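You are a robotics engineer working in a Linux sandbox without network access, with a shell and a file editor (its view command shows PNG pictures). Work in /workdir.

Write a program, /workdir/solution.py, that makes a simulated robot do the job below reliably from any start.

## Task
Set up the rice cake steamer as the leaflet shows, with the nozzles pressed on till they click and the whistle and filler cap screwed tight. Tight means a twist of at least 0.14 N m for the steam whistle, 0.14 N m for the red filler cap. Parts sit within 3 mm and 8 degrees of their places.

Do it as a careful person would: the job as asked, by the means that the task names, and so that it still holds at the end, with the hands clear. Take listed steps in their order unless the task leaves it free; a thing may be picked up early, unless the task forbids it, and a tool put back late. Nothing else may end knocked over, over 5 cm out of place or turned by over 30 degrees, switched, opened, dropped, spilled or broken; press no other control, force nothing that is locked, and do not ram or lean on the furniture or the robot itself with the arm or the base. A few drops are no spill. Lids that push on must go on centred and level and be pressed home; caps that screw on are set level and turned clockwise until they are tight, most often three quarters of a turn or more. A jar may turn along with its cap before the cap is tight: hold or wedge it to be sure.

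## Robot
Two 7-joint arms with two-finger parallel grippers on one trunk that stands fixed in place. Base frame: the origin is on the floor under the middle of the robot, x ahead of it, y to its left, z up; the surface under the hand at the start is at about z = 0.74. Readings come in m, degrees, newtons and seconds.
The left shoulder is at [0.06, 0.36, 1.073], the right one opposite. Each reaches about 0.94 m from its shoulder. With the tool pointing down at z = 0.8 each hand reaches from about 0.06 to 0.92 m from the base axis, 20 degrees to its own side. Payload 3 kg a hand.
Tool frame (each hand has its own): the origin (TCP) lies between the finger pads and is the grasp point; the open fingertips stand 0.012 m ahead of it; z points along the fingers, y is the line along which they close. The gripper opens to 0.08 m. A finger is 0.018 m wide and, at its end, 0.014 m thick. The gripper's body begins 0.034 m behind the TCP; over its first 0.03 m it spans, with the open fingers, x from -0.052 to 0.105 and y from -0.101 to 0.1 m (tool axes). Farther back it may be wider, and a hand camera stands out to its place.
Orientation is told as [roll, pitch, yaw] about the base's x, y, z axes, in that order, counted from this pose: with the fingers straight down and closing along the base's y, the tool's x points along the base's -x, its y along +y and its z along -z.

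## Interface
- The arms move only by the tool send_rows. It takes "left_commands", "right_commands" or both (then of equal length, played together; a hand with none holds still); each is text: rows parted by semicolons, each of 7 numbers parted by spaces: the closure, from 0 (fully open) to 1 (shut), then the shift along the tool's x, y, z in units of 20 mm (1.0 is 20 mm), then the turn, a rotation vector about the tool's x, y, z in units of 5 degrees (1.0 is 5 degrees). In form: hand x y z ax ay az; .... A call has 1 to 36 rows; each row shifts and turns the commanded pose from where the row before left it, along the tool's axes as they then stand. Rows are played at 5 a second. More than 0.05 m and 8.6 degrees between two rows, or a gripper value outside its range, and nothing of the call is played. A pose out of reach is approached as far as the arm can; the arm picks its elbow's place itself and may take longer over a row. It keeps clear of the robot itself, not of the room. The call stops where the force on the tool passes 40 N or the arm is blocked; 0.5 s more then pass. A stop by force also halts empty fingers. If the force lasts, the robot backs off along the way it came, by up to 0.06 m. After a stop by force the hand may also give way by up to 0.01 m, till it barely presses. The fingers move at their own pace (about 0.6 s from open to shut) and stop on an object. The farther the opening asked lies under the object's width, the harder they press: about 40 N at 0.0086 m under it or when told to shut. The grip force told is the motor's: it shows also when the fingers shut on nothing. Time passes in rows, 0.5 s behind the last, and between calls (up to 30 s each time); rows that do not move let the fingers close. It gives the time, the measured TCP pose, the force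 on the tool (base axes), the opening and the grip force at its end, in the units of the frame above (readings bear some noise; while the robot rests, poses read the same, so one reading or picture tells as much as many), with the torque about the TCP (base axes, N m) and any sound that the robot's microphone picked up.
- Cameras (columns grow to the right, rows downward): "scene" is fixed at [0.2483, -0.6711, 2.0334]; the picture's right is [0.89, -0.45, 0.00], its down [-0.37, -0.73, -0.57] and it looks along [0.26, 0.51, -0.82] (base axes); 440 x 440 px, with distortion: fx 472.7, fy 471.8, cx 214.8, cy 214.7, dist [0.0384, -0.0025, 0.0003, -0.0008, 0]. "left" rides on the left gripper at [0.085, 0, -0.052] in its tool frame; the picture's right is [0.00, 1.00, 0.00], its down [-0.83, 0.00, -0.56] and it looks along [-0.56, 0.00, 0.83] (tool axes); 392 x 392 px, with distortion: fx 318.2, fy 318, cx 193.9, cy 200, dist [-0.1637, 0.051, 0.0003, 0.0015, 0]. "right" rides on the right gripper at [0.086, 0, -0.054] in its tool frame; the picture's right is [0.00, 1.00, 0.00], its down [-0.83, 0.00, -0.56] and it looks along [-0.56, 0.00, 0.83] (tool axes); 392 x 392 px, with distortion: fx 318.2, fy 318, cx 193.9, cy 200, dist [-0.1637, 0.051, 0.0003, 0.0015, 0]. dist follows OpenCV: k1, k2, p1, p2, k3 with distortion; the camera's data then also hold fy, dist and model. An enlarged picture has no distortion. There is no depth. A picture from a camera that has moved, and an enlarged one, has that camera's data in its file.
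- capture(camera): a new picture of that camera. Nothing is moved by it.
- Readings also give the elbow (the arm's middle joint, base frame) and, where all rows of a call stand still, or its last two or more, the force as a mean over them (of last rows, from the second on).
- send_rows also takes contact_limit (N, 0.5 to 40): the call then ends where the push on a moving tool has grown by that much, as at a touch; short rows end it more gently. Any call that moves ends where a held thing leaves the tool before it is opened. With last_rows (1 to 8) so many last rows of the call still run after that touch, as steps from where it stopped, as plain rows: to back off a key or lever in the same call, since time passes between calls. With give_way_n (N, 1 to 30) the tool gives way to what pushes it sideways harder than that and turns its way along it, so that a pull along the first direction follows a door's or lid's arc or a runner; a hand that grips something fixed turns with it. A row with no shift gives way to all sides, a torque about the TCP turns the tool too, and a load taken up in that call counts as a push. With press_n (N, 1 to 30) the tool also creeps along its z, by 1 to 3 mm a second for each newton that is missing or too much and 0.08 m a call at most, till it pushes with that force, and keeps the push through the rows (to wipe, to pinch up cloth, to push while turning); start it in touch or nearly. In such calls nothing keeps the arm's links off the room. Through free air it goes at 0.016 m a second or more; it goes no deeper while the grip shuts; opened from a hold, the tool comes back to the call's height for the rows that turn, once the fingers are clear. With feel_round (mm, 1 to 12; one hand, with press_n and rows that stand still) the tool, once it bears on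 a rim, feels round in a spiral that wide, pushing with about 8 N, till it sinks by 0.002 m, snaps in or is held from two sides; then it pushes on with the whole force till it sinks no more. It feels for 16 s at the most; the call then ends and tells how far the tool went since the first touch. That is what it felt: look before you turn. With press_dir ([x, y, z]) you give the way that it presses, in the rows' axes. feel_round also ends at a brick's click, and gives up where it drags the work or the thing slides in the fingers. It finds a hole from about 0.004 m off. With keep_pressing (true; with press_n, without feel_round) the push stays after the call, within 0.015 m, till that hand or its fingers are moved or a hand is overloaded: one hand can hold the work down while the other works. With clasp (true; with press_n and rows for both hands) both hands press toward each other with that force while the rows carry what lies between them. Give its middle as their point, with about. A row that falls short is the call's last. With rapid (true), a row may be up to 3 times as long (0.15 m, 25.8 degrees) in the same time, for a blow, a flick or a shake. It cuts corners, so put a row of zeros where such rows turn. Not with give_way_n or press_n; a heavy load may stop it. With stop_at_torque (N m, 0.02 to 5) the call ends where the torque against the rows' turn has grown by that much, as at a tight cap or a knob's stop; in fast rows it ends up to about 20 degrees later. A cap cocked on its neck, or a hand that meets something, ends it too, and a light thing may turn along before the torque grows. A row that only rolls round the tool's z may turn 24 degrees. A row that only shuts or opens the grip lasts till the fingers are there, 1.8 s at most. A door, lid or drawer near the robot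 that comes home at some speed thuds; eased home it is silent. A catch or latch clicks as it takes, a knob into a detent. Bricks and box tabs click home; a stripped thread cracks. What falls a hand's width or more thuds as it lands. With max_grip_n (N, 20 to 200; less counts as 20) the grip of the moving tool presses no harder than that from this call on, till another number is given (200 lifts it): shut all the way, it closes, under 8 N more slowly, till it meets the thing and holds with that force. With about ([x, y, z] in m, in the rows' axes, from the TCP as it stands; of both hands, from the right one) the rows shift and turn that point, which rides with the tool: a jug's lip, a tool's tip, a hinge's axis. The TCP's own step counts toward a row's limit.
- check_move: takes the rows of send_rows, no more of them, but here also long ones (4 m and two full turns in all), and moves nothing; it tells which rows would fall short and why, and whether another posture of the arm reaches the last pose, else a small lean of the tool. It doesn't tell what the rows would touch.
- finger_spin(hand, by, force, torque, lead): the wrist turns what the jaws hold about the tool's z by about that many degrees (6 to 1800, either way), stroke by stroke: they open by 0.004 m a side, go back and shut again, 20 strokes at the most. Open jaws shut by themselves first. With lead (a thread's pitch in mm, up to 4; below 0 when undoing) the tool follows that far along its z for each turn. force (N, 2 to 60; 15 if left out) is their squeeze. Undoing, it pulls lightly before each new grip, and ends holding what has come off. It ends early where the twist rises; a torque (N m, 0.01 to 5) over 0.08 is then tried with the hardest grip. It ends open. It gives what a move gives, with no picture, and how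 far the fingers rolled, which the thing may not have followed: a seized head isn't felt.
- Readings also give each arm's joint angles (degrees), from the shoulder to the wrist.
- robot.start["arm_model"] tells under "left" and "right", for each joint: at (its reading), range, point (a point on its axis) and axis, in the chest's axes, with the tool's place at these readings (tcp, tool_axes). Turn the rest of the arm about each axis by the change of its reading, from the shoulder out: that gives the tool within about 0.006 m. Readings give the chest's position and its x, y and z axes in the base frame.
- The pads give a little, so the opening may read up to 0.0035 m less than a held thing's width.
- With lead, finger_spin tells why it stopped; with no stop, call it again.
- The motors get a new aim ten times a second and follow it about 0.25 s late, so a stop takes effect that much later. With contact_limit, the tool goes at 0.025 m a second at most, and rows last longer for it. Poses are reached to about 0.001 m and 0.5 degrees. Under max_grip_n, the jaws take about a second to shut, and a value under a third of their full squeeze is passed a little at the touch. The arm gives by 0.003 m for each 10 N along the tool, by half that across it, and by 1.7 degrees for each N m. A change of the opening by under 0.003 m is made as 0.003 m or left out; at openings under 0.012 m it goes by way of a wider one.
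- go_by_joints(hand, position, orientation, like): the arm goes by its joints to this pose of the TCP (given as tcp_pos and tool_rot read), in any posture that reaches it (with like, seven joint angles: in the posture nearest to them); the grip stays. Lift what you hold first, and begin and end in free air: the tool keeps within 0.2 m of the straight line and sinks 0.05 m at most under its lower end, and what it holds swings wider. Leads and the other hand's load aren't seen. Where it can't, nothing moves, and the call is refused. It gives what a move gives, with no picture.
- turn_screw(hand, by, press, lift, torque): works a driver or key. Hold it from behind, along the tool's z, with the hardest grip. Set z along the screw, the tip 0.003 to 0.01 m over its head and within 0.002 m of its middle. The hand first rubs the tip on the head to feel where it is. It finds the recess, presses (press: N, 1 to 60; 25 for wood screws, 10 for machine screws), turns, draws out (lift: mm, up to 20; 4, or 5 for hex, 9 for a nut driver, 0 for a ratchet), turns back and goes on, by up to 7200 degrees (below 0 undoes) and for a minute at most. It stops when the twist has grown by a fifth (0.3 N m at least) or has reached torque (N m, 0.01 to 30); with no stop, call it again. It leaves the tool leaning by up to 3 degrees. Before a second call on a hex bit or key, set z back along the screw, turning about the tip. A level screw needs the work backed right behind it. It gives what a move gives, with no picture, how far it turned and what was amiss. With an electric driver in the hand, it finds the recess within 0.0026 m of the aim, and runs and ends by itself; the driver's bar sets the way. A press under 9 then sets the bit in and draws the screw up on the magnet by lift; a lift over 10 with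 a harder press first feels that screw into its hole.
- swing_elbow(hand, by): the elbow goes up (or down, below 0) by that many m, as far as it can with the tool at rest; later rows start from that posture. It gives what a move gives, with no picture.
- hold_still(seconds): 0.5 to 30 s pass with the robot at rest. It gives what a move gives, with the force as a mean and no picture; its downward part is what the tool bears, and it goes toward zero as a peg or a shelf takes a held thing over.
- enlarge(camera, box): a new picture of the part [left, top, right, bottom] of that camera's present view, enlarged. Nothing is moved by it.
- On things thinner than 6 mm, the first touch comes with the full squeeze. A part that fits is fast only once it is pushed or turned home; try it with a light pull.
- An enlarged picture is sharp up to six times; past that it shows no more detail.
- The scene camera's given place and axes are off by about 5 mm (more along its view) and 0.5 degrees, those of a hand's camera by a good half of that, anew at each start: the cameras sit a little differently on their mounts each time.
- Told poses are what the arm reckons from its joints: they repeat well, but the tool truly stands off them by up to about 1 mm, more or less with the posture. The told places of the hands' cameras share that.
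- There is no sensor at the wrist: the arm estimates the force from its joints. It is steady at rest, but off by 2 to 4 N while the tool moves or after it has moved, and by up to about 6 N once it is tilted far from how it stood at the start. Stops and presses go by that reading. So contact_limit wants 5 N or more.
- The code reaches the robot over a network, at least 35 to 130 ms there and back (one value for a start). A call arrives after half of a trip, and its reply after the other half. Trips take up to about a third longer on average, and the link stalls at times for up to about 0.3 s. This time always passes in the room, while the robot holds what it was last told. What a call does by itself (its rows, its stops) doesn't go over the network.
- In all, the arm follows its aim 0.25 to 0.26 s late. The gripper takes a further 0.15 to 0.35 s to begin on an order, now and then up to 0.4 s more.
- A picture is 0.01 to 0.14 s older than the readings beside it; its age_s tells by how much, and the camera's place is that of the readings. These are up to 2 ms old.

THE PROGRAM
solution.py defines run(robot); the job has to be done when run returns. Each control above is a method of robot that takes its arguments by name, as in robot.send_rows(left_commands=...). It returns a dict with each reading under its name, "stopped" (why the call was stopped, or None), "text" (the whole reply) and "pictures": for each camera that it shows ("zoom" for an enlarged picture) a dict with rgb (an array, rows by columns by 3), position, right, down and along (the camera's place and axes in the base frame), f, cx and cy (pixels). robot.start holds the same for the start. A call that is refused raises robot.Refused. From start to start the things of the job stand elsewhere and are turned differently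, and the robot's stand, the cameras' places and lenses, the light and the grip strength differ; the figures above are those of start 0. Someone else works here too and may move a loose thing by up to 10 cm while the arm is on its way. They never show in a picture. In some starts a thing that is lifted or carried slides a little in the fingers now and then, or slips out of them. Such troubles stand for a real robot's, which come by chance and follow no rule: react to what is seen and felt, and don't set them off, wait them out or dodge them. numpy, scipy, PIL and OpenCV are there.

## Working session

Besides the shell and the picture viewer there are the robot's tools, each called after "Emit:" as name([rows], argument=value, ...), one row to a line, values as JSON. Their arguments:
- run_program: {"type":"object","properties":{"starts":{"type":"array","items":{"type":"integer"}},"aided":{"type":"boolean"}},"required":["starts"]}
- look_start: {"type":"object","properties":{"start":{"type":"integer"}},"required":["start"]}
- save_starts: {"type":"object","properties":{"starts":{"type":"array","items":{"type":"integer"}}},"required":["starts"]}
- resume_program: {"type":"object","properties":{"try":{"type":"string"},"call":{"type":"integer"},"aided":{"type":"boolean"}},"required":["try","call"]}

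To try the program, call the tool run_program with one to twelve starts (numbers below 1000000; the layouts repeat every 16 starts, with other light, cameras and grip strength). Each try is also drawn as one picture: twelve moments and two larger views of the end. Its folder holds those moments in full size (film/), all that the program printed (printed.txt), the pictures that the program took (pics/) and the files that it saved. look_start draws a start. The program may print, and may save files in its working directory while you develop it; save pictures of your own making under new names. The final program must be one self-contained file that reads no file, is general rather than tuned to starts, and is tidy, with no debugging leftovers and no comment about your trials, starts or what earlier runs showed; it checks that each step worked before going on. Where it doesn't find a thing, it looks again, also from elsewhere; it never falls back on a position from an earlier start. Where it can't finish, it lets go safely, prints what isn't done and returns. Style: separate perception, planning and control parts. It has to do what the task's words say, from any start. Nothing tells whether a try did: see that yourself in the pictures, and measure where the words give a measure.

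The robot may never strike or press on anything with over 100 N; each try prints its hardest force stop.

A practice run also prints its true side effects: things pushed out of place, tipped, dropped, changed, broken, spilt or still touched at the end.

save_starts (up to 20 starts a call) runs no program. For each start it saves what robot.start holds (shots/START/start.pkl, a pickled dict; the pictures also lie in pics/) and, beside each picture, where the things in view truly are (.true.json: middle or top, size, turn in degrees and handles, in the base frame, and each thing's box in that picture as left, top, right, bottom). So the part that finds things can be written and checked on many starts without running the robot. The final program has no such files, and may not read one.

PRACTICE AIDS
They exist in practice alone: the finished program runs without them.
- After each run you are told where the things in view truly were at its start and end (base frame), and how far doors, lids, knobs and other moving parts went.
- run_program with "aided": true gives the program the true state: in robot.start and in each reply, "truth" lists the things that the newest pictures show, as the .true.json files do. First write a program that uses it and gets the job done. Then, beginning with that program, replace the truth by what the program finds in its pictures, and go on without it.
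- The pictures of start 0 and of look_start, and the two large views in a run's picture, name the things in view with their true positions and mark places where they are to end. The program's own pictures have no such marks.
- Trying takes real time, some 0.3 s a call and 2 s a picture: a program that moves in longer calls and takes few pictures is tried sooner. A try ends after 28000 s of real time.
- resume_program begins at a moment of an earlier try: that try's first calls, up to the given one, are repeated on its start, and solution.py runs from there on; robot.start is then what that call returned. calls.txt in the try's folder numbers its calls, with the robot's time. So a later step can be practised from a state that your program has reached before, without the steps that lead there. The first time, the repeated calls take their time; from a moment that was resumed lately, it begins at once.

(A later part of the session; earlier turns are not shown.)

View /workdir/tmp/a.png

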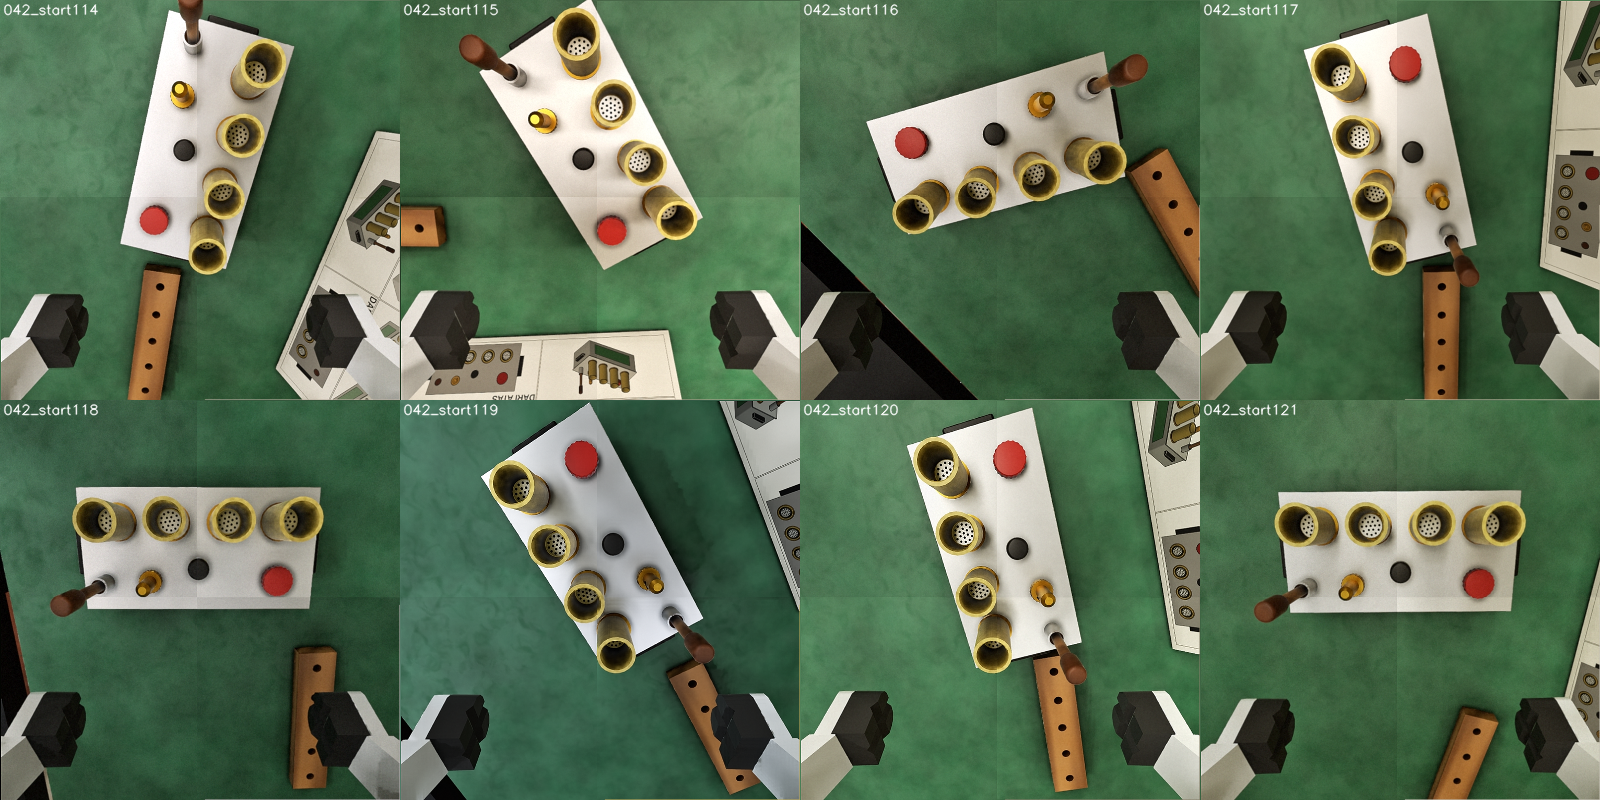

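```bash
cd /workdir && cat build.py && cat src/00_head.py src/10_shape.py src/12_kinds.py
```

```text
"""build.py [dev modules...]: joins src/*.py into solution.py; dev modules are appended for practice runs."""
import glob,sys
text='\n\n'.join(open(f).read() for f in sorted(glob.glob('/workdir/src/*.py')))
open('/workdir/final.py','w').write(text)
for m in sys.argv[1:]: text+='\n\n'+open(f'/workdir/dev/{m}.py').read()
open('/workdir/solution.py','w').write(text); compile(text,'solution.py','exec'); print(len(text.split('\n')),'lines')
"""Sets up the rice cake steamer as its leaflet shows.

The order is: lid on the boiler, filler cap, whistle, four nozzles, four strainers, four moulds, pusher.

The file has five parts: models (what the things look like), perception (where they are), planning
(how a hand can take and set them), control (moving the arms) and the job that ties these together.
Poses are 4 x 4 matrices in the base frame, lengths are metres and angles degrees unless noted.
"""
import collections
import contextlib
import functools
import itertools
from dataclasses import dataclass, replace

import cv2
import numpy as np
from scipy.ndimage import find_objects, maximum_filter1d
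from scipy.spatial.transform import Rotation

MM = 0.001
X, Y, Z = np.eye(3)


def shift(x=0.0, y=0.0, z=0.0):
    pose = np.eye(4)
    pose[:3, 3] = x, y, z
    return pose


def turn(axis, degrees):
    pose = np.eye(4)
    pose[:3, :3] = cv2.Rodrigues(np.radians(degrees) * np.asarray(axis, float))[0]
    return pose


def inverse(pose):
    return np.linalg.inv(pose)


def transform(pose, points):
    return np.asarray(points) @ pose[:3, :3].T + pose[:3, 3]


def length(vectors):
    return np.linalg.norm(vectors, axis=-1)


def unit(vectors):
    return vectors / np.maximum(length(vectors), 1e-12)[..., None]


def heading(vector):
    return np.degrees(np.arctan2(vector[1], vector[0]))


def angle_between(a, b):
    return np.degrees(np.arccos(np.clip(np.dot(unit(a), unit(b)), -1, 1)))


def tilt_of(pose):
    return angle_between(pose[:3, 2], Z)


def wrap(degrees):
    return (degrees + 180) % 360 - 180


def nudged(pose, change):
    """The pose shifted by change[:3] and turned about its own origin by the rotation vector change[3:]."""
    result = pose.copy()
    result[:3, :3] = Rotation.from_rotvec(change[3:]).as_matrix() @ pose[:3, :3]
    result[:3, 3] += change[:3]
    return result


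def difference(pose, start):
    """The change that nudges start onto pose."""
    spin = Rotation.from_matrix(pose[:3, :3] @ start[:3, :3].T).as_rotvec()
    return np.r_[pose[:3, 3] - start[:3, 3], spin]


def disc(radius):
    return cv2.getStructuringElement(cv2.MORPH_ELLIPSE, (2 * int(radius) + 1,) * 2)
# ======================================================================================================
# Models
# ======================================================================================================

class Shape:
    """A rigid body made of upright cones and boxes, with the edges that show on it. Given in mm.

    cones: (x, y, z0, z1, r0, r1); boxes: (x0, x1, y0, y1, z0, z1); rings: (x, y, z, r);
    lines: (x0, y0, z0, x1, y1, z1). The outlines of the taller cones count as edges, too.
    dots: (z, r, count) of a ring of dark holes in its top.
    """

    def __init__(self, cones=(), boxes=(), rings=(), lines=(), dots=None):
        self.dots = dots
        self.cones = np.reshape(cones, (-1, 6)) * MM
        self.boxes = np.reshape(boxes, (-1, 3, 2)) * MM
        self.rings = np.reshape(rings, (-1, 4)) * MM
        self.lines = np.reshape(lines, (-1, 2, 3)) * MM
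        self.hulls = [np.vstack([circle(x, y, z0, r0, 24), circle(x, y, z1, r1, 24)])
                      for x, y, z0, z1, r0, r1 in self.cones]
        self.hulls += [np.array(list(itertools.product(*box))) for box in self.boxes]
        self.corners = np.vstack(self.hulls)
        self.middle = (self.corners.min(0) + self.corners.max(0)) / 2
        self.radius = length(self.corners - self.middle).max()

    def distance(self, points):
        """A lower bound of the distance to the body; below zero inside it."""
        nearest = np.full(len(points), np.inf)
        if len(self.cones):
            x, y, z0, z1, r0, r1 = self.cones.T
            z = points[:, 2:]
            slope = (r1 - r0) / (z1 - z0)
            out = np.hypot(points[:, :1] - x, points[:, 1:2] - y) - r0 - slope * (np.clip(z, z0, z1) - z0)
            nearest = np.maximum(out / np.hypot(1, slope), np.maximum(z0 - z, z - z1)).min(1)
        if len(self.boxes):
            out = np.maximum(self.boxes[:, :, 0] - points[:, None], points[:, None] - self.boxes[:, :, 1])
            nearest = np.minimum(nearest, out.max(2).min(1))
        return nearest

    def hides(self, points, eye, margin):
        """Which of the points the body, grown by the margin, hides from the eye."""
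        rays = unit(eye - points)
        along = np.einsum('ij,ij->i', self.middle - points, rays)
        reach = self.radius + abs(margin)
        hidden = np.zeros(len(points), bool)
        live = np.flatnonzero(length(points + along[:, None] * rays - self.middle) < reach)
        gone, end = np.maximum(along - reach, MM), np.minimum(along + reach, length(eye - points))
        while len(live):
            gap = self.distance(points[live] + gone[live, None] * rays[live]) - margin
            hidden[live[gap < 0]] = True
            gone[live] += np.maximum(gap, MM + 0.02 * gone[live])
            live = live[(gap >= 0) & (gone[live] < end[live])]
        return hidden

    def edges(self, eye, spacing):
        """Points on the edges that the eye can see, and the edges' directions there."""
        points, directions = [], []
        for x, y, z, r in self.rings:
            ring = circle(x, y, z, r, max(10, int(2 * np.pi * r / spacing)))
            points.append(ring)
            directions.append(np.cross(Z, ring - (x, y, z)) / r)
        lines = list(self.lines)
        for x, y, z0, z1, r0, r1 in self.cones[self.cones[:, 3] - self.cones[:, 2] > 5 * MM]:
            aside = eye[:2] - (x, y)
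            cosine = (r0 + (r1 - r0) * (eye[2] - z0) / (z1 - z0)) / max(length(aside), 1e-9)
            for side in (-1, 1) if abs(cosine) < 0.7 else ():
                angle = np.arctan2(aside[1], aside[0]) + side * np.arccos(cosine)
                out = np.array([np.cos(angle), np.sin(angle), 0])
                lines.append((out * r0 + (x, y, z0), out * r1 + (x, y, z1)))
        for start, end in lines:
            seen = length(np.cross(end - start, unit(eye - start)))
            count = int(np.clip(seen / spacing, 1, 60))
            points.append(start + (np.arange(count)[:, None] + 0.5) / count * (end - start))
            directions.append(np.tile(unit(end - start), (count, 1)))
        points, directions = np.vstack(points), np.vstack(directions)
        seen = ~self.hides(points, eye, -0.15 * MM)
        return points[seen], directions[seen]

    def surface(self, spacing):
        """Points that cover the boxes and the cones' mantles."""
        def steps(low, high):
            return np.linspace(low, high, 2 + int((high - low) / spacing))

        points = [circle(x, y, z, np.interp(z, (z0, z1), (r0, r1)), 8 + int(2 * np.pi * r0 / spacing))
                  for x, y, z0, z1, r0, r1 in self.cones for z in steps(z0, z1)]
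        for box in self.boxes:
            grid = np.array(list(itertools.product(*(steps(*span) for span in box))))
            points.append(grid[np.isclose(grid[:, :, None], box).any((1, 2))])
        return np.vstack(points)


def circle(x, y, z, radius, count):
    angles = np.arange(count) * 2 * np.pi / count
    return np.c_[x + radius * np.cos(angles), y + radius * np.sin(angles), np.full(count, z)]


def lathe(profile, x=0.0, y=0.0):
    """The cones of a turned profile of (radius, height) pairs."""
    return [(x, y, z0, z1, r0, r1) for (r0, z0), (r1, z1) in zip(profile, profile[1:]) if z1 > z0]


def rectangle(half_x, half_y, z, corner=0.0):
    """The four sides of a level rectangle, leaving out its corners."""
    x, y = half_x - corner, half_y - corner
    return [line for s in (-1, 1) for line in ((-x, s * half_y, z, x, s * half_y, z),
                                               (s * half_x, -y, z, s * half_x, y, z))]
@dataclass(eq=False)
class Kind:
    """A sort of thing. Its frame has z up along its axis and the origin under its foot. Given in mm."""
    name: str
    shape: Shape
    tint: tuple
    face: tuple = ()            # big things: (x, half length, half width, z) of what shows from above
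    rests: tuple = (0,)         # the tilts in which it can lie on a level surface
    bore: tuple = ()            # (radius, height) of an edge in its foot, if both ends have the same outline
    sway: float = 10            # the tilt from which it comes back to standing; 0 if it needs a holder
    leans: tuple = ()           # the tilts in which it can stand aslant in a holder or on a thread
    grips: tuple = ()           # (height, width) of the places where the pads can hold it
    grip_axis: tuple = (0, 0)
    seats: tuple = ()           # (x, y, z) of its places, on the lid or (the lid's own) on the boiler
    sinks: float = 0            # how far it goes down from meeting its place to being home
    enters: float = 6           # under which height over its home it must first bear, if it has gone in
    fixing: str = 'set'         # 'set', 'press' or 'screw'
    travel: float = 0           # how far it goes down in being pressed or screwed on
    pitch: float = 0            # of its thread


@dataclass(eq=False)
class Thing:
    kind: Kind
    pose: np.ndarray

    @property
    def body(self):
        return self.kind.shape, self.pose

    @property
    def middle(self):
        return transform(self.pose, self.kind.shape.middle)

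    @property
    def bottom(self):
        return transform(self.pose, self.kind.shape.corners)[:, 2].min()

    @property
    def flipped(self):
        return self.pose @ shift(*2 * self.kind.shape.middle) @ turn(X, 180)

    def distance_to(self, pose):
        """How far any point of it would go sideways to come into that pose."""
        return length(transform(pose - self.pose, self.kind.shape.corners)[:, :2]).max()


def resting(shape, tilt):
    """The pose in which the body, tilted about y, lies on the plane z = 0 with its middle over the origin."""
    pose = turn(Y, tilt)
    return shift(*-transform(pose, shape.middle)[:2], -transform(pose, shape.corners)[:, 2].min()) @ pose


def lid_shape():
    stubs = [(x, STUB_Y) for x in STUB_XS]
    posts = [(stub, [(5.8, 0), (5.8, 6.8), (4.3, 8.7)]) for stub in stubs]
    posts += [(KNOB, [(9, 0), (11.7, 12), (11.7, 22), (9.5, 25)]),
              (NECK, [(11.55, 0), (11.55, 10), (10.3, 11.5)]),
              (TUBE, [(9.65, 0), (9.65, 30.1)]),
              (STUD, [(3.5, 0), (3.5, 8.5), (2.5, 10)])]
    rings = [(stub, z, r) for stub in stubs for z, r in ((0, 5.6), (8.7, 3.8))]
    rings += [(NECK, 0, 11.55), (NECK, 11.5, 9.8), (TUBE, 0, 9.65), (TUBE, 30.1, 9.65), (TUBE, 30.1, 7.45),
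              (KNOB, 23.5, 11)]
    return Shape(cones=[cone for at, profile in posts for cone in lathe([(r, PLATE + z) for r, z in profile], *at)],
                 boxes=[(-134, 134, -69, 69, SKIRT, PLATE), (-128, 128, -63, 63, 0, SKIRT)],
                 rings=[(*at, PLATE + z, r) for at, z, r in rings],
                 lines=rectangle(134, 69, PLATE, 2))


def leaflet_shape():
    """A folded card: its face rises from the front edge at x = 0, and a prop stands behind it."""
    slope = np.tan(np.radians(60))
    steps = [(x, x + 12, -210, 210, max(x * slope - 10, 0), 5 + x * slope) for x in range(0, 165, 6)]
    sides = [(0, y, 5, 165, y, 5 + 165 * slope) for y in (-210, 210)]
    return Shape(boxes=[*steps, (165, 215, -210, 210, 0, 290), (10, 215, -210, 210, 0, 4)],
                 lines=[(0, -210, 5, 0, 210, 5), *sides])


def turned_part(profile, rings, dots=None):
    return Shape(lathe(profile), rings=[(0, 0, z, r) for r, z in rings], dots=dots)


# Tints: the lowest and highest log(green / red), log(green / blue) and brightness.
GREEN = ((0.25, 0.0, 0), (2.0, 2.0, 1))
STEEL = ((-0.22, -0.3, 0), (0.2, 0.3, 1))
SILVER = ((-0.2, -0.25, 0.27), (0.2, 0.3, 1))
BRASS = ((-0.8, 0.68, 0.12), (0.15, 4.0, 1))
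BAMBOO = ((-0.35, 0.35, 0.08), (0.15, 1.4, 1))
WOOD = ((-0.8, 0.2, 0.08), (-0.19, 0.95, 1))
RED = ((-4.0, -0.3, 0.15), (-0.8, 0.5, 1))
TINTS = (GREEN, STEEL, SILVER, BRASS, BAMBOO, WOOD, RED)
TABLE_HUE = (0.47, 0.36)        # the first two of these for the table in plain light

TABLE_Z = 0.74
SKIRT, PLATE, FOOT = 8, 10.3, 11.1      # heights on the lid: its rim's underside, its top, the feet of its parts
STUB_XS, STUB_Y = (-90, -30, 30, 90), -32
KNOB, NECK, STUD, TUBE = (0, 18), (-90, 33), (55, 33), (108, 36)
RACK_HOLES = (-100, -50, 0, 50, 100)

BOILER = Kind('boiler', tint=STEEL, face=(0, 132, 67, 85), shape=Shape(
    boxes=[(-132, 132, -67, 67, 0, 85), (-148, 148, -30, 30, 55, 75)],
    lines=rectangle(132, 67, 85, 6) + rectangle(129, 64, 85, 6)))
RACK = Kind('rack', tint=WOOD, face=(0, 125, 28, 24), shape=Shape(
    boxes=[(-125, 125, -28, 28, 0, 24)], lines=rectangle(125, 28, 24, 2),
    rings=[(x, 0, 24, 5.9) for x in RACK_HOLES]))
LEAFLET = Kind('leaflet', leaflet_shape(), STEEL, face=(30, 30, 212, 5))
LID = Kind('lid', lid_shape(), STEEL, face=(0, 134, 69, PLATE),
           grips=((25, 23.4),), grip_axis=KNOB, seats=((0, 0, 85 - SKIRT),), sinks=SKIRT, enters=3.5)
CAP = Kind('filler cap',
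           turned_part([(16.5, 0), (17.1, 1), (17.1, 13), (16.2, 14.2)], [(16.2, 14.2), (16.5, 0), (12.3, 0)]),
           RED, rests=(0, 90, 180), bore=(12.3, 0), sway=30, grips=((11, 34.2), (5, 34.2)),
           seats=((*NECK, FOOT),), sinks=10.5, enters=8, fixing='screw', travel=4, pitch=2)
WHISTLE = Kind('whistle',
               turned_part([(12.4, 0), (12.4, 12.1), (7.35, 12.1), (7.35, 56.1), (4, 60)],
                           [(12.3, 0), (12.3, 12.1), (4, 60), (7.35, 56.1), (4.3, 0)]),
               BRASS, rests=(0, 96.5), leans=(16, 28), grips=((44, 14.7),),
               seats=((*STUD, FOOT),), sinks=9, enters=7.5, fixing='screw', travel=3.5, pitch=1.2)
NOZZLE = Kind('nozzle',
              turned_part([(21, 0), (21, 3.5), (13.5, 3.5), (13.5, 15.5), (12.4, 18.5)],
                          [(21, 0), (21, 3.5), (12.4, 18.5), (7.4, 18.5), (7.4, 0)]),
              BRASS, rests=(0, 120, 180), sway=45, grips=((13.8, 27), (17.5, 27), (2, 42)),
              seats=tuple((x, STUB_Y, FOOT) for x in STUB_XS), sinks=8, enters=8, fixing='press', travel=5.5)
STRAINER = Kind('strainer',
                turned_part([(4.6, 0), (5.7, 1.5), (5.7, 7), (12.8, 7), (12.8, 14), (11.8, 17)],
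                            [(11.8, 17), (12.8, 7), (4.6, 0)], dots=(17, 9.2, 12)),
                SILVER, rests=(0, 41, 90, 180), grips=((15, 25.6), (10, 25.6)),
                seats=tuple((x, STUB_Y, FOOT + 11.5) for x in STUB_XS), sinks=7)
MOULD = Kind('mould', turned_part([(19, 0), (19, 72)], [(19, 72), (15.45, 72), (19, 0), (15.6, 0)]),
             BAMBOO, rests=(0, 90), bore=(14.3, 2), grips=((61, 38), (11, 38)),
             seats=tuple((x, STUB_Y, FOOT + 3.5) for x in STUB_XS), sinks=25)
PUSHER = Kind('pusher',
              turned_part([(4, 0), (5.45, 2), (5.45, 86), (7.5, 86), (8.9, 89), (8.9, 116), (7.5, 118)],
                          [(8.6, 116.7), (8.35, 87.8), (5.45, 2)]),
              WOOD, rests=(0, 88), sway=0, leans=(5,), grips=((104, 17.8),), seats=((*TUBE, FOOT),), sinks=29)
# A loose lid lies on the table or on the boiler's rim, or is propped up at an end or a side.
LID_ON_RIM = shift(z=82 * MM)
LID_RESTS = [np.eye(4), LID_ON_RIM] + [
    shift(z=half * MM * np.sin(np.radians(tilt))) @ turn(axis, sign * tilt)
    for axis, half, tilt in ((Y, 128, 6), (X, 63, 12), (Y, 128, 22), (Y, 128, 32), (X, 63, 45)) for sign in (-1, 1)]
# How a mounted lid is raised and tilted if a side or an end of it comes up onto the boiler's rim.
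LID_RIDES = [shift(z=SKIRT / 2 * MM) @ turn(axis, tilt) for axis, tilt in ((X, -3.6), (X, 3.6), (Y, -1.8), (Y, 1.8))]
BIG_THINGS = (LEAFLET, LID, BOILER, RACK)
PARTS = (CAP, WHISTLE, NOZZLE, STRAINER, MOULD, PUSHER)
STEPS = [(kind, seat) for kind in (LID, *PARTS) for seat in kind.seats]     # in the leaflet's order

FULL_OPENING = 0.08
PAD_MIDDLE = 3.5 * MM
FINGERS_DOWN = turn(Y, 180)
NOMINAL_MOUNT = shift(0.0862, 0, -0.0543) @ turn(Y, -34.23) @ turn(Z, 90)
PICTURE_SIZE = 392
PAD_BOXES = ((0, 262, 120, 382), (272, 262, 392, 382))     # where the open pads show in the hand's picture


def finger_boxes(opening):
    half = opening / 2 / MM
    return [(-x, x, *sorted((side * (half + y0), side * (half + y1))), z0, z1) for side in (-1, 1)
            for x, y0, y1, z0, z1 in ((9, 0, 14.5, -6, 12.3), (10, 7, 21, -14, -5), (11, 10, 27, -40, -13))]


def pad_edges(opening):
    """The edges of the finger pads in the tool's frame."""
    half = opening / 2 / MM
    edges = [(8.75, 9.4, -5, 8.75, 9.4, 9), (-8.75, 1, -5.18, -8.75, 6.5, -5.18), (8.75, 1, 9.89, 8.75, 7.5, 9.89),
             (8, 8, -5.6, -8, 8, -5.6), (8.75, 1, -5.1, 8.75, 6.5, -5.1)]
    return Shape(boxes=[(-0.1, 0.1) * 3], lines=[(x0, side * (half + y0), z0, x1, side * (half + y1), z1)
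                                                 for side in (-1, 1) for x0, y0, z0, x1, y1, z1 in edges])


GRIPPER_BODY = Shape(boxes=[(-22, 22, -102, 102, -100, -33), (-31, 31, -45, 45, -100, -70),
                            (-53, -20, -18, 18, -84, -44), (-38, 38, -86, 0, -155, -108), (-6, 6, 0, 104, -128, -100),
                            (72, 112, -16, 16, -76, -56), (78, 106, -16, 16, -82, -50), (82, 100, -16, 16, -86, -46),
                            (20, 60, -16, 16, -108, -72), (55, 90, -16, 16, -96, -60)],
                     cones=lathe([(47, -268), (47, -100)]))
WRIST_BALL = 0.07 * np.array([      # the lower half of a ball as thick as the arm
    (x, y, -np.sqrt(1 - x * x - y * y))
    for x, y in itertools.product(np.linspace(-0.99, 0.99, 11), repeat=2) if x * x + y * y < 1])
```

```bash
cd /workdir && cat src/20_view.py src/25_locate.py
```

```text
# ======================================================================================================
# Perception
# ======================================================================================================

class View:
    """An undistorted picture, the pose of its camera, and the bodies that ride in front of that camera."""

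    def __init__(self, picture, camera, blockers=()):
        self.rgb = np.ascontiguousarray(picture['rgb'], np.uint8)
        self.focal = picture['f']
        self.centre = np.array([picture['cx'], picture['cy']]) - 0.5
        self.size = np.array(self.rgb.shape[1::-1])
        self.camera = camera
        self.eye = camera[:3, 3]
        self.blockers = list(blockers)
        smooth = cv2.GaussianBlur(self.rgb.astype(np.float32) / 255, (0, 0), 0.8)
        self.lab = cv2.cvtColor(smooth, cv2.COLOR_RGB2Lab)
        self.masks = {}

    def has(self, tint):
        """Which pixels are of the tint, once the colour cast that the table shows is taken out."""
        def masks(tints):
            return {each: cv2.inRange(tints, *np.array(each, float)) > 0 for each in TINTS}

        if not self.masks:
            red, green, blue = cv2.split(cv2.GaussianBlur(self.rgb.astype(np.float32) / 255, (0, 0), 1.2) + 0.03)
            brightness = np.minimum(np.maximum(red, green) - 0.03, 1)
            tints = cv2.merge([np.log(green / red), np.log(green / blue), brightness])
            table = tints[masks(tints)[GREEN]][::25, :2]
            tints[..., :2] -= np.clip(np.median(table, 0) - TABLE_HUE, -0.2, 0.2) if len(table) > 1000 else 0
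            self.masks = masks(tints)
        return self.masks[tint]

    def project(self, points):
        local = (points - self.eye) @ self.camera[:3, :3]
        return self.centre + self.focal * local[..., :2] / np.maximum(local[..., 2:], 0.005)

    def ray(self, pixels):
        pixels = np.asarray(pixels, float)
        local = np.concatenate([(pixels - self.centre) / self.focal, np.ones_like(pixels[..., :1])], -1)
        return unit(local @ self.camera[:3, :3].T)

    def at_height(self, pixels, z):
        rays = self.ray(pixels)
        return self.eye + rays * (z - self.eye[2]) / np.minimum(rays[..., 2:], -1e-3)

    def inside(self, pixels, border=0):
        return np.all((pixels >= border) & (pixels <= self.size - 1 - border), -1)

    def pixel_size(self, points):
        return np.maximum((points - self.eye) @ self.camera[:3, 2], 0.02) / self.focal

    def shows(self, points, others=(), border=4):
        """Which of the points lie in the picture with none of the (shape, pose) bodies before them."""
        shown = self.inside(self.project(points), border)
        for shape, pose in [*self.blockers, *others]:
            back = inverse(pose)
            shown[shown] = ~shape.hides(transform(back, points[shown]), transform(back, self.eye), 0.8 * MM)
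        return shown

    def outline(self, shape, pose, corner=0, size=None):
        """The pixels that the body covers, in the whole picture or in a square window of it."""
        mask = np.zeros((size, size) if size else self.rgb.shape[:2], np.uint8)
        for hull in shape.hulls:
            pixels = np.clip(self.project(transform(pose, hull)) - corner, -3000, 3000)
            cv2.fillConvexPoly(mask, cv2.convexHull(np.int32(pixels * 8)), 1, shift=3)
        return mask


def sample(image, pixels):
    """The image's values at an array (rows, columns, 2) of pixel places."""
    return cv2.remap(image, pixels.astype(np.float32), None, cv2.INTER_LINEAR, borderMode=cv2.BORDER_REPLICATE)


def dottedness(shape, pose, view, shifts=np.zeros((1, 3))):
    """How clearly the body's ring of holes shows after each of the shifts, from 0 to 1; a half if it faces away."""
    if unit(view.eye - pose[:3, 3]) @ pose[:3, 2] < 0.35:
        return np.full(len(shifts), 0.5)
    z, radius, count = shape.dots
    rings = transform(pose, circle(0, 0, z * MM, radius * MM, 4 * count)) + shifts[:, None]
    power = np.abs(np.fft.rfft(sample(view.lab, view.project(rings))[..., 0])) ** 2
    return np.minimum(1.2 * power[:, count - 1:count + 2].sum(1) / (power[:, 2:].sum(1) + 1000), 1)


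class Trace:
    """The edges of a body that one view should show, and the search for them in that view."""
    LEAST_CONTRAST = 1.2

    def __init__(self, shape, pose, view, others):
        self.shape, self.view = shape, view
        self.pixel = float(view.pixel_size(transform(pose, shape.middle)))
        spacing = max(3 * self.pixel, MM, shape.radius / 70)
        points, directions = shape.edges(transform(inverse(pose), view.eye), spacing)
        shown = view.shows(transform(pose, points), others)
        self.points, self.directions = points[shown], directions[shown]
        self.share = shown.sum() / (len(shown) + 1)     # of the edges that nothing hides or cuts off

    def pixels(self, pose):
        return self.view.project(transform(pose, self.points))

    def normals(self, pose):
        ahead = self.view.project(transform(pose, self.points + 0.1 * MM * self.directions))
        return unit(ahead - self.pixels(pose))[:, ::-1] * (-1, 1)

    def contrast(self, pose, width):
        """The colour's rate of change across each edge point, at offsets of up to width pixels."""
        normals = self.normals(pose)
        offsets = np.arange(-np.ceil(width) - 1, np.ceil(width) + 1.1, 0.5)
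        places = self.pixels(pose)[:, None] + offsets[:, None] * normals[:, None]
        along = (normals[:, ::-1] * (-1, 1))[:, None]
        colours = sum(sample(self.view.lab, places + k * along) for k in (-1.2, 0, 1.2)) / 3
        return offsets[1:-1], length(colours[:, 2:] - colours[:, :-2])

    def shift_scores(self, pose, shifts, blur):
        """How well the edges match the picture after each of the shifts."""
        normals, pixels = self.normals(pose), self.pixels(pose)
        moved = self.view.project(transform(pose, self.points) + shifts[:, None])
        across = np.einsum('sij,ij->si', moved - pixels, normals)
        offsets, contrast = self.contrast(pose, np.abs(across).max() + 1)
        spread = max(2 * blur / self.pixel, 1.0)
        peaks = np.where(local_peaks(contrast), np.tanh((contrast / 4) ** 2) + contrast / 20, 0).astype(np.float32)
        score = cv2.dilate(peaks, np.ones((1, 2 * int(spread / 2) + 1), np.uint8))
        score = cv2.GaussianBlur(score, (2 * int(2 * spread) + 1, 1), spread / 2)
        index = np.clip(np.rint((across - offsets[0]) * 2).astype(int), 0, len(offsets) - 1)
        scores = score[np.arange(len(pixels)), index].sum(1)
        return scores * (1 + dottedness(self.shape, pose, self.view, shifts)) if self.shape.dots else scores

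    def matches(self, pose, slack):
        """For each edge point the offset (pixels) of the likeliest edge near it, and that edge's contrast."""
        width = max(slack / self.pixel, 1.5)
        offsets, contrast = self.contrast(pose, width + 0.5)
        liking = np.where(local_peaks(contrast) & (contrast > self.LEAST_CONTRAST), contrast, 0)
        best = (liking * np.exp(-(offsets / width) ** 2)).argmax(1).clip(1, len(offsets) - 2)
        rows = np.arange(len(best))
        before, peak, after = (contrast[rows, best + k] for k in (-1, 0, 1))
        fine = np.clip(0.25 * (after - before) / np.maximum(2 * peak - before - after, 1e-6), -0.25, 0.25)
        return offsets[best] + fine, liking[rows, best]


def local_peaks(values):
    peaks = np.zeros(values.shape, bool)
    peaks[:, 1:-1] = (values[:, 1:-1] >= values[:, :-2]) & (values[:, 1:-1] > values[:, 2:])
    return peaks


@dataclass
class Fit:
    pose: np.ndarray
    support: float = 0.0    # the share of the expected edge points that the pictures show
    count: int = 0          # the number of expected edge points


def likeliest(fits):
    return max(fits, key=lambda fit: fit.support)


def freedom(shifts=(0, 0, 0), turns=(0, 0, 0), axes=np.eye(3)):
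    """How far a pose may be off along (mm) and about (degrees) the axes: one column for each way."""
    both = np.kron(np.eye(2), axes) * np.r_[np.multiply(shifts, MM), np.radians(turns)]
    return both[:, length(both.T) > 0]


def fit_edges(shape, guess, views, ways, search=0.0, others=(), slack=1.5 * MM):
    """Moves the body from the guess, within the ways that it is free in, until its edges lie on the pictures'.

    With search, it first tries all shifts up to that size along the first two ways.
    """
    def traced(pose):
        return [t for t in (Trace(shape, pose, view, others) for view in views) if len(t.points) > 3]

    def posed(amounts):
        return nudged(guess @ shift(*shape.middle), ways @ amounts) @ shift(*-shape.middle)

    amounts = np.zeros(ways.shape[1])
    traces = traced(guess)
    if search and traces:
        steps = np.linspace(-search, search, 2 * int(np.clip(search / (0.5 * MM), 3, 15)) + 1)
        grid = np.array(list(itertools.product(steps, steps))) / length(ways.T[:2])
        scores = sum(t.shift_scores(guess, grid @ ways[:3, :2].T, steps[1] - steps[0]) for t in traces)
        amounts[:2] = grid[scores.argmax()]
        traces = traced(posed(amounts))
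    if not traces:
        return Fit(guess)
    for width in slack * np.array([1, 1, 0.7, 0.5, 0.35, 0.3]):
        pose = posed(amounts)
        tried = [posed(amounts + 1e-3 * step) for step in np.eye(len(amounts))]
        normal, pull = np.eye(len(amounts)), -amounts
        for trace in traces:
            offsets, contrast = trace.matches(pose, width)
            pixels, normals = trace.pixels(pose), trace.normals(pose)
            slopes = np.array([np.einsum('ij,ij->i', trace.pixels(p) - pixels, normals) for p in tried]).T * 1e3
            tolerance = max(0.5 * width / trace.pixel, 0.7)
            noise = max(0.3 * MM / trace.pixel, 1.0)
            weights = np.tanh((contrast / 4) ** 2) / (1 + (offsets / tolerance) ** 2) / noise ** 2
            normal = normal + slopes.T @ (weights[:, None] * slopes)
            pull = pull + slopes.T @ (weights * offsets)
        amounts = amounts + np.linalg.solve(normal, pull)
    pose, hits = posed(amounts), []
    for trace in traces:
        offsets, contrast = trace.matches(pose, 0.5 * MM)
        hits.extend((contrast > 0) & (np.abs(offsets) < max(0.45 * MM / trace.pixel, 1.0)))
    return Fit(pose, float(np.mean(hits)), len(hits))
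def stitched(tiles):
    """One picture out of enlarged tiles of the same view."""
    focal = tiles[0]['f']
    scales = [focal / tile['f'] for tile in tiles]
    centres = [np.array([tile['cx'], tile['cy']]) * scale for tile, scale in zip(tiles, scales)]
    centre = np.max(centres, 0)
    ends = [centre - c + np.multiply(t['rgb'].shape[1::-1], s) for t, s, c in zip(tiles, scales, centres)]
    width, height = np.max(ends, 0).astype(int)
    rgb = np.zeros((height, width, 3), np.uint8)
    for i, (tile, scale, own) in enumerate(zip(tiles, scales, centres)):
        placing = np.c_[scale * np.eye(2), centre - own + (scale - 1) / 2]
        cv2.warpAffine(np.ascontiguousarray(tile['rgb'], np.uint8), placing, (width, height), rgb,
                       borderMode=cv2.BORDER_TRANSPARENT if i else cv2.BORDER_REPLICATE)
    return {'rgb': rgb, 'f': focal, 'cx': centre[0], 'cy': centre[1]}


def camera_mount(pictures, opening):
    """The hand camera's true pose in the tool's frame, from where it sees the finger pads."""
    pads, views = pad_edges(opening), [View(picture, NOMINAL_MOUNT) for picture in pictures]
    toward = unit(-NOMINAL_MOUNT[:3, 3])
    axes = np.c_[Y, np.cross(toward, Y), toward]
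    rough = max((fit_edges(pads, shift(*toward * depth * MM), views, freedom((4, 4, 2), (0.3,) * 3, axes), 11 * MM)
                 for depth in range(-11, 12, 2)), key=lambda fit: fit.support * fit.count)
    fit = fit_edges(pads, rough.pose, views, freedom((4, 4, 4), (1, 1, 1), axes), slack=0.7 * MM)
    return inverse(fit.pose) @ NOMINAL_MOUNT if fit.support > 0.6 else None


def leanings(pose, lean=5):
    """The poses of a part that leans to any side, in a holder or on something."""
    return [pose @ shift(z=12 * MM) @ turn(Z, side) @ turn(Y, lean) @ shift(z=-12 * MM) for side in range(0, 360, 45)]


def gap(thing, others):
    """About how far the thing is from the nearest of the (shape, pose) bodies."""
    points = transform(thing.pose, thing.kind.shape.surface(6 * MM))
    return min((shape.distance(transform(inverse(pose), points)).min() for shape, pose in others), default=np.inf)


def locate(thing, views, others, search=8 * MM):
    """Where a resting thing is. It is taken to have moved, or even to lean, only if that fits clearly better."""
    def fitted(guesses, search, tilt=0.3):
        ways = freedom((5, 5, max(tilt - 2, 1)), (tilt, tilt, 4))
        return likeliest(fit_edges(thing.kind.shape, guess, views, ways, search, others) for guess in guesses)

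    best, middle, lying = fitted([thing.pose], 0), shift(*thing.middle), 10 < tilt_of(thing.pose) < 170
    if best.support < 0.93:
        swings = (0, -7, 7, -14, 14) if lying else (0,)
        moved = fitted([middle @ turn(Z, swing) @ inverse(middle) @ thing.pose for swing in swings], search)
        best = moved if moved.support > best.support + 0.04 else best
    if best.support < 0.8 and thing.kind.leans and not lying:
        leaning = fitted([thing.pose, *leanings(thing.pose)], search, 3)
        best = leaning if leaning.support > best.support + 0.12 else best
    if best.support < 0.62 and thing.kind in PARTS and gap(Thing(thing.kind, best.pose), others) < 5 * MM:
        propped = fitted(leanings(best.pose, 12) + leanings(best.pose, 26), search, 5)
        best = propped if propped.support > max(best.support + 0.15, 0.65) else best
    return best


def is_seated(thing, view, others):
    """Whether a part that should be on its seat shows there, neither too high nor askew."""
    kind, ways = thing.kind, freedom((2, 2, 1), (1.5, 1.5, 0))
    guesses = [thing.pose] + leanings(thing.pose) * (kind is WHISTLE)
    fit = likeliest(fit_edges(kind.shape, guess, [view], ways, search, others)
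                    for guess in guesses for search in (0, 3 * MM))
    aside = np.cross((fit.pose - thing.pose)[:3, 3], unit(thing.middle - view.eye))
    shows = fit.support > 0.6 and (not kind.shape.dots or dottedness(kind.shape, fit.pose, view)[0] > 0.4)
    leans = kind is PUSHER and length(transform(fit.pose - thing.pose, 2 * kind.shape.middle)[:2]) > 4 * MM
    return shows and length(aside) < 4 * MM and tilt_of(fit.pose) < 8 and not leans


def locate_lid(level, view, others):
    """Where the lid is on the boiler: down in it, about as in this pose, or riding on its rim."""
    rough = likeliest(fit_edges(LID.shape, level @ ride, [view], freedom((5, 5, 1), (0.3, 0.3, 4)), search, others)
                      for ride in (np.eye(4), *LID_RIDES) for search in (0, 8 * MM))
    return fit_edges(LID.shape, rough.pose, [view], freedom((3, 3, 3), (3, 3, 1)), 0, others, 3 * MM)


def locate_held(thing, view, tool, others):
    """Where a held thing is. It is taken to have slid, or even swung, between the pads only if that fits better."""
    def fitted(guess, shifts=(3, 3, 1), turns=(0.5, 0.5, 0.5), search=8 * MM, slack=1.5 * MM):
        ways = freedom(shifts, turns, tool[:3, [0, 2, 1]])
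        return fit_edges(thing.kind.shape, guess, [view], ways, search, others, slack)

    def worth(fit):
        return fit.support * min(fit.count / max(steady.count, 1), 1)

    steady = fitted(thing.pose, (0.5, 0.2, 0.5), search=0, slack=MM)
    slid = max((fitted(shift(z=-sunk * MM) @ thing.pose) for sunk in (0, 7, 14)), key=worth)
    angles = range(-18, 19, 2) if thing.kind is LID else (0, -4, 4, -10, 10, -18, 18)
    swings = [turn(Y, angle) for angle in angles] + [turn(X, -7), turn(X, 7)]
    swung = max((fitted(tool @ swing @ inverse(tool) @ thing.pose, turns=(1, 3, 5)) for swing in swings), key=worth)
    return (steady, slid, swung)[np.argmax([worth(steady), worth(slid) - 0.06, worth(swung) - 0.09])]


def is_reversed(thing, view):
    """Whether the view shows that a part with two like ends lies the other way round than was thought."""
    for pose in (thing.pose, thing.flipped) if thing.kind.bore else ():
        eye = transform(inverse(pose), view.eye)
        radius, height = np.multiply(thing.kind.bore, MM)
        if 0.55 < -unit(eye)[2] <= (0.93 if height else 1):     # a sunken edge shows only from aside
            far_side = pose @ turn(Z, heading(-eye) - 70)
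            arcs = np.array([circle(0, 0, height, radius + out * MM, 154)[:60] for out in np.arange(0.9, -4.1, -0.15)])
            colours = sample(view.lab, view.project(transform(far_side, arcs))).reshape(len(arcs), 10, 6, 3).mean(2)
            steps = length(colours[4:] - colours[:-4]).mean(1)
            return (steps[:9].max() > 1.6 * np.median(steps[12:]) + 1.2) != (pose is thing.pose)
    return False
```

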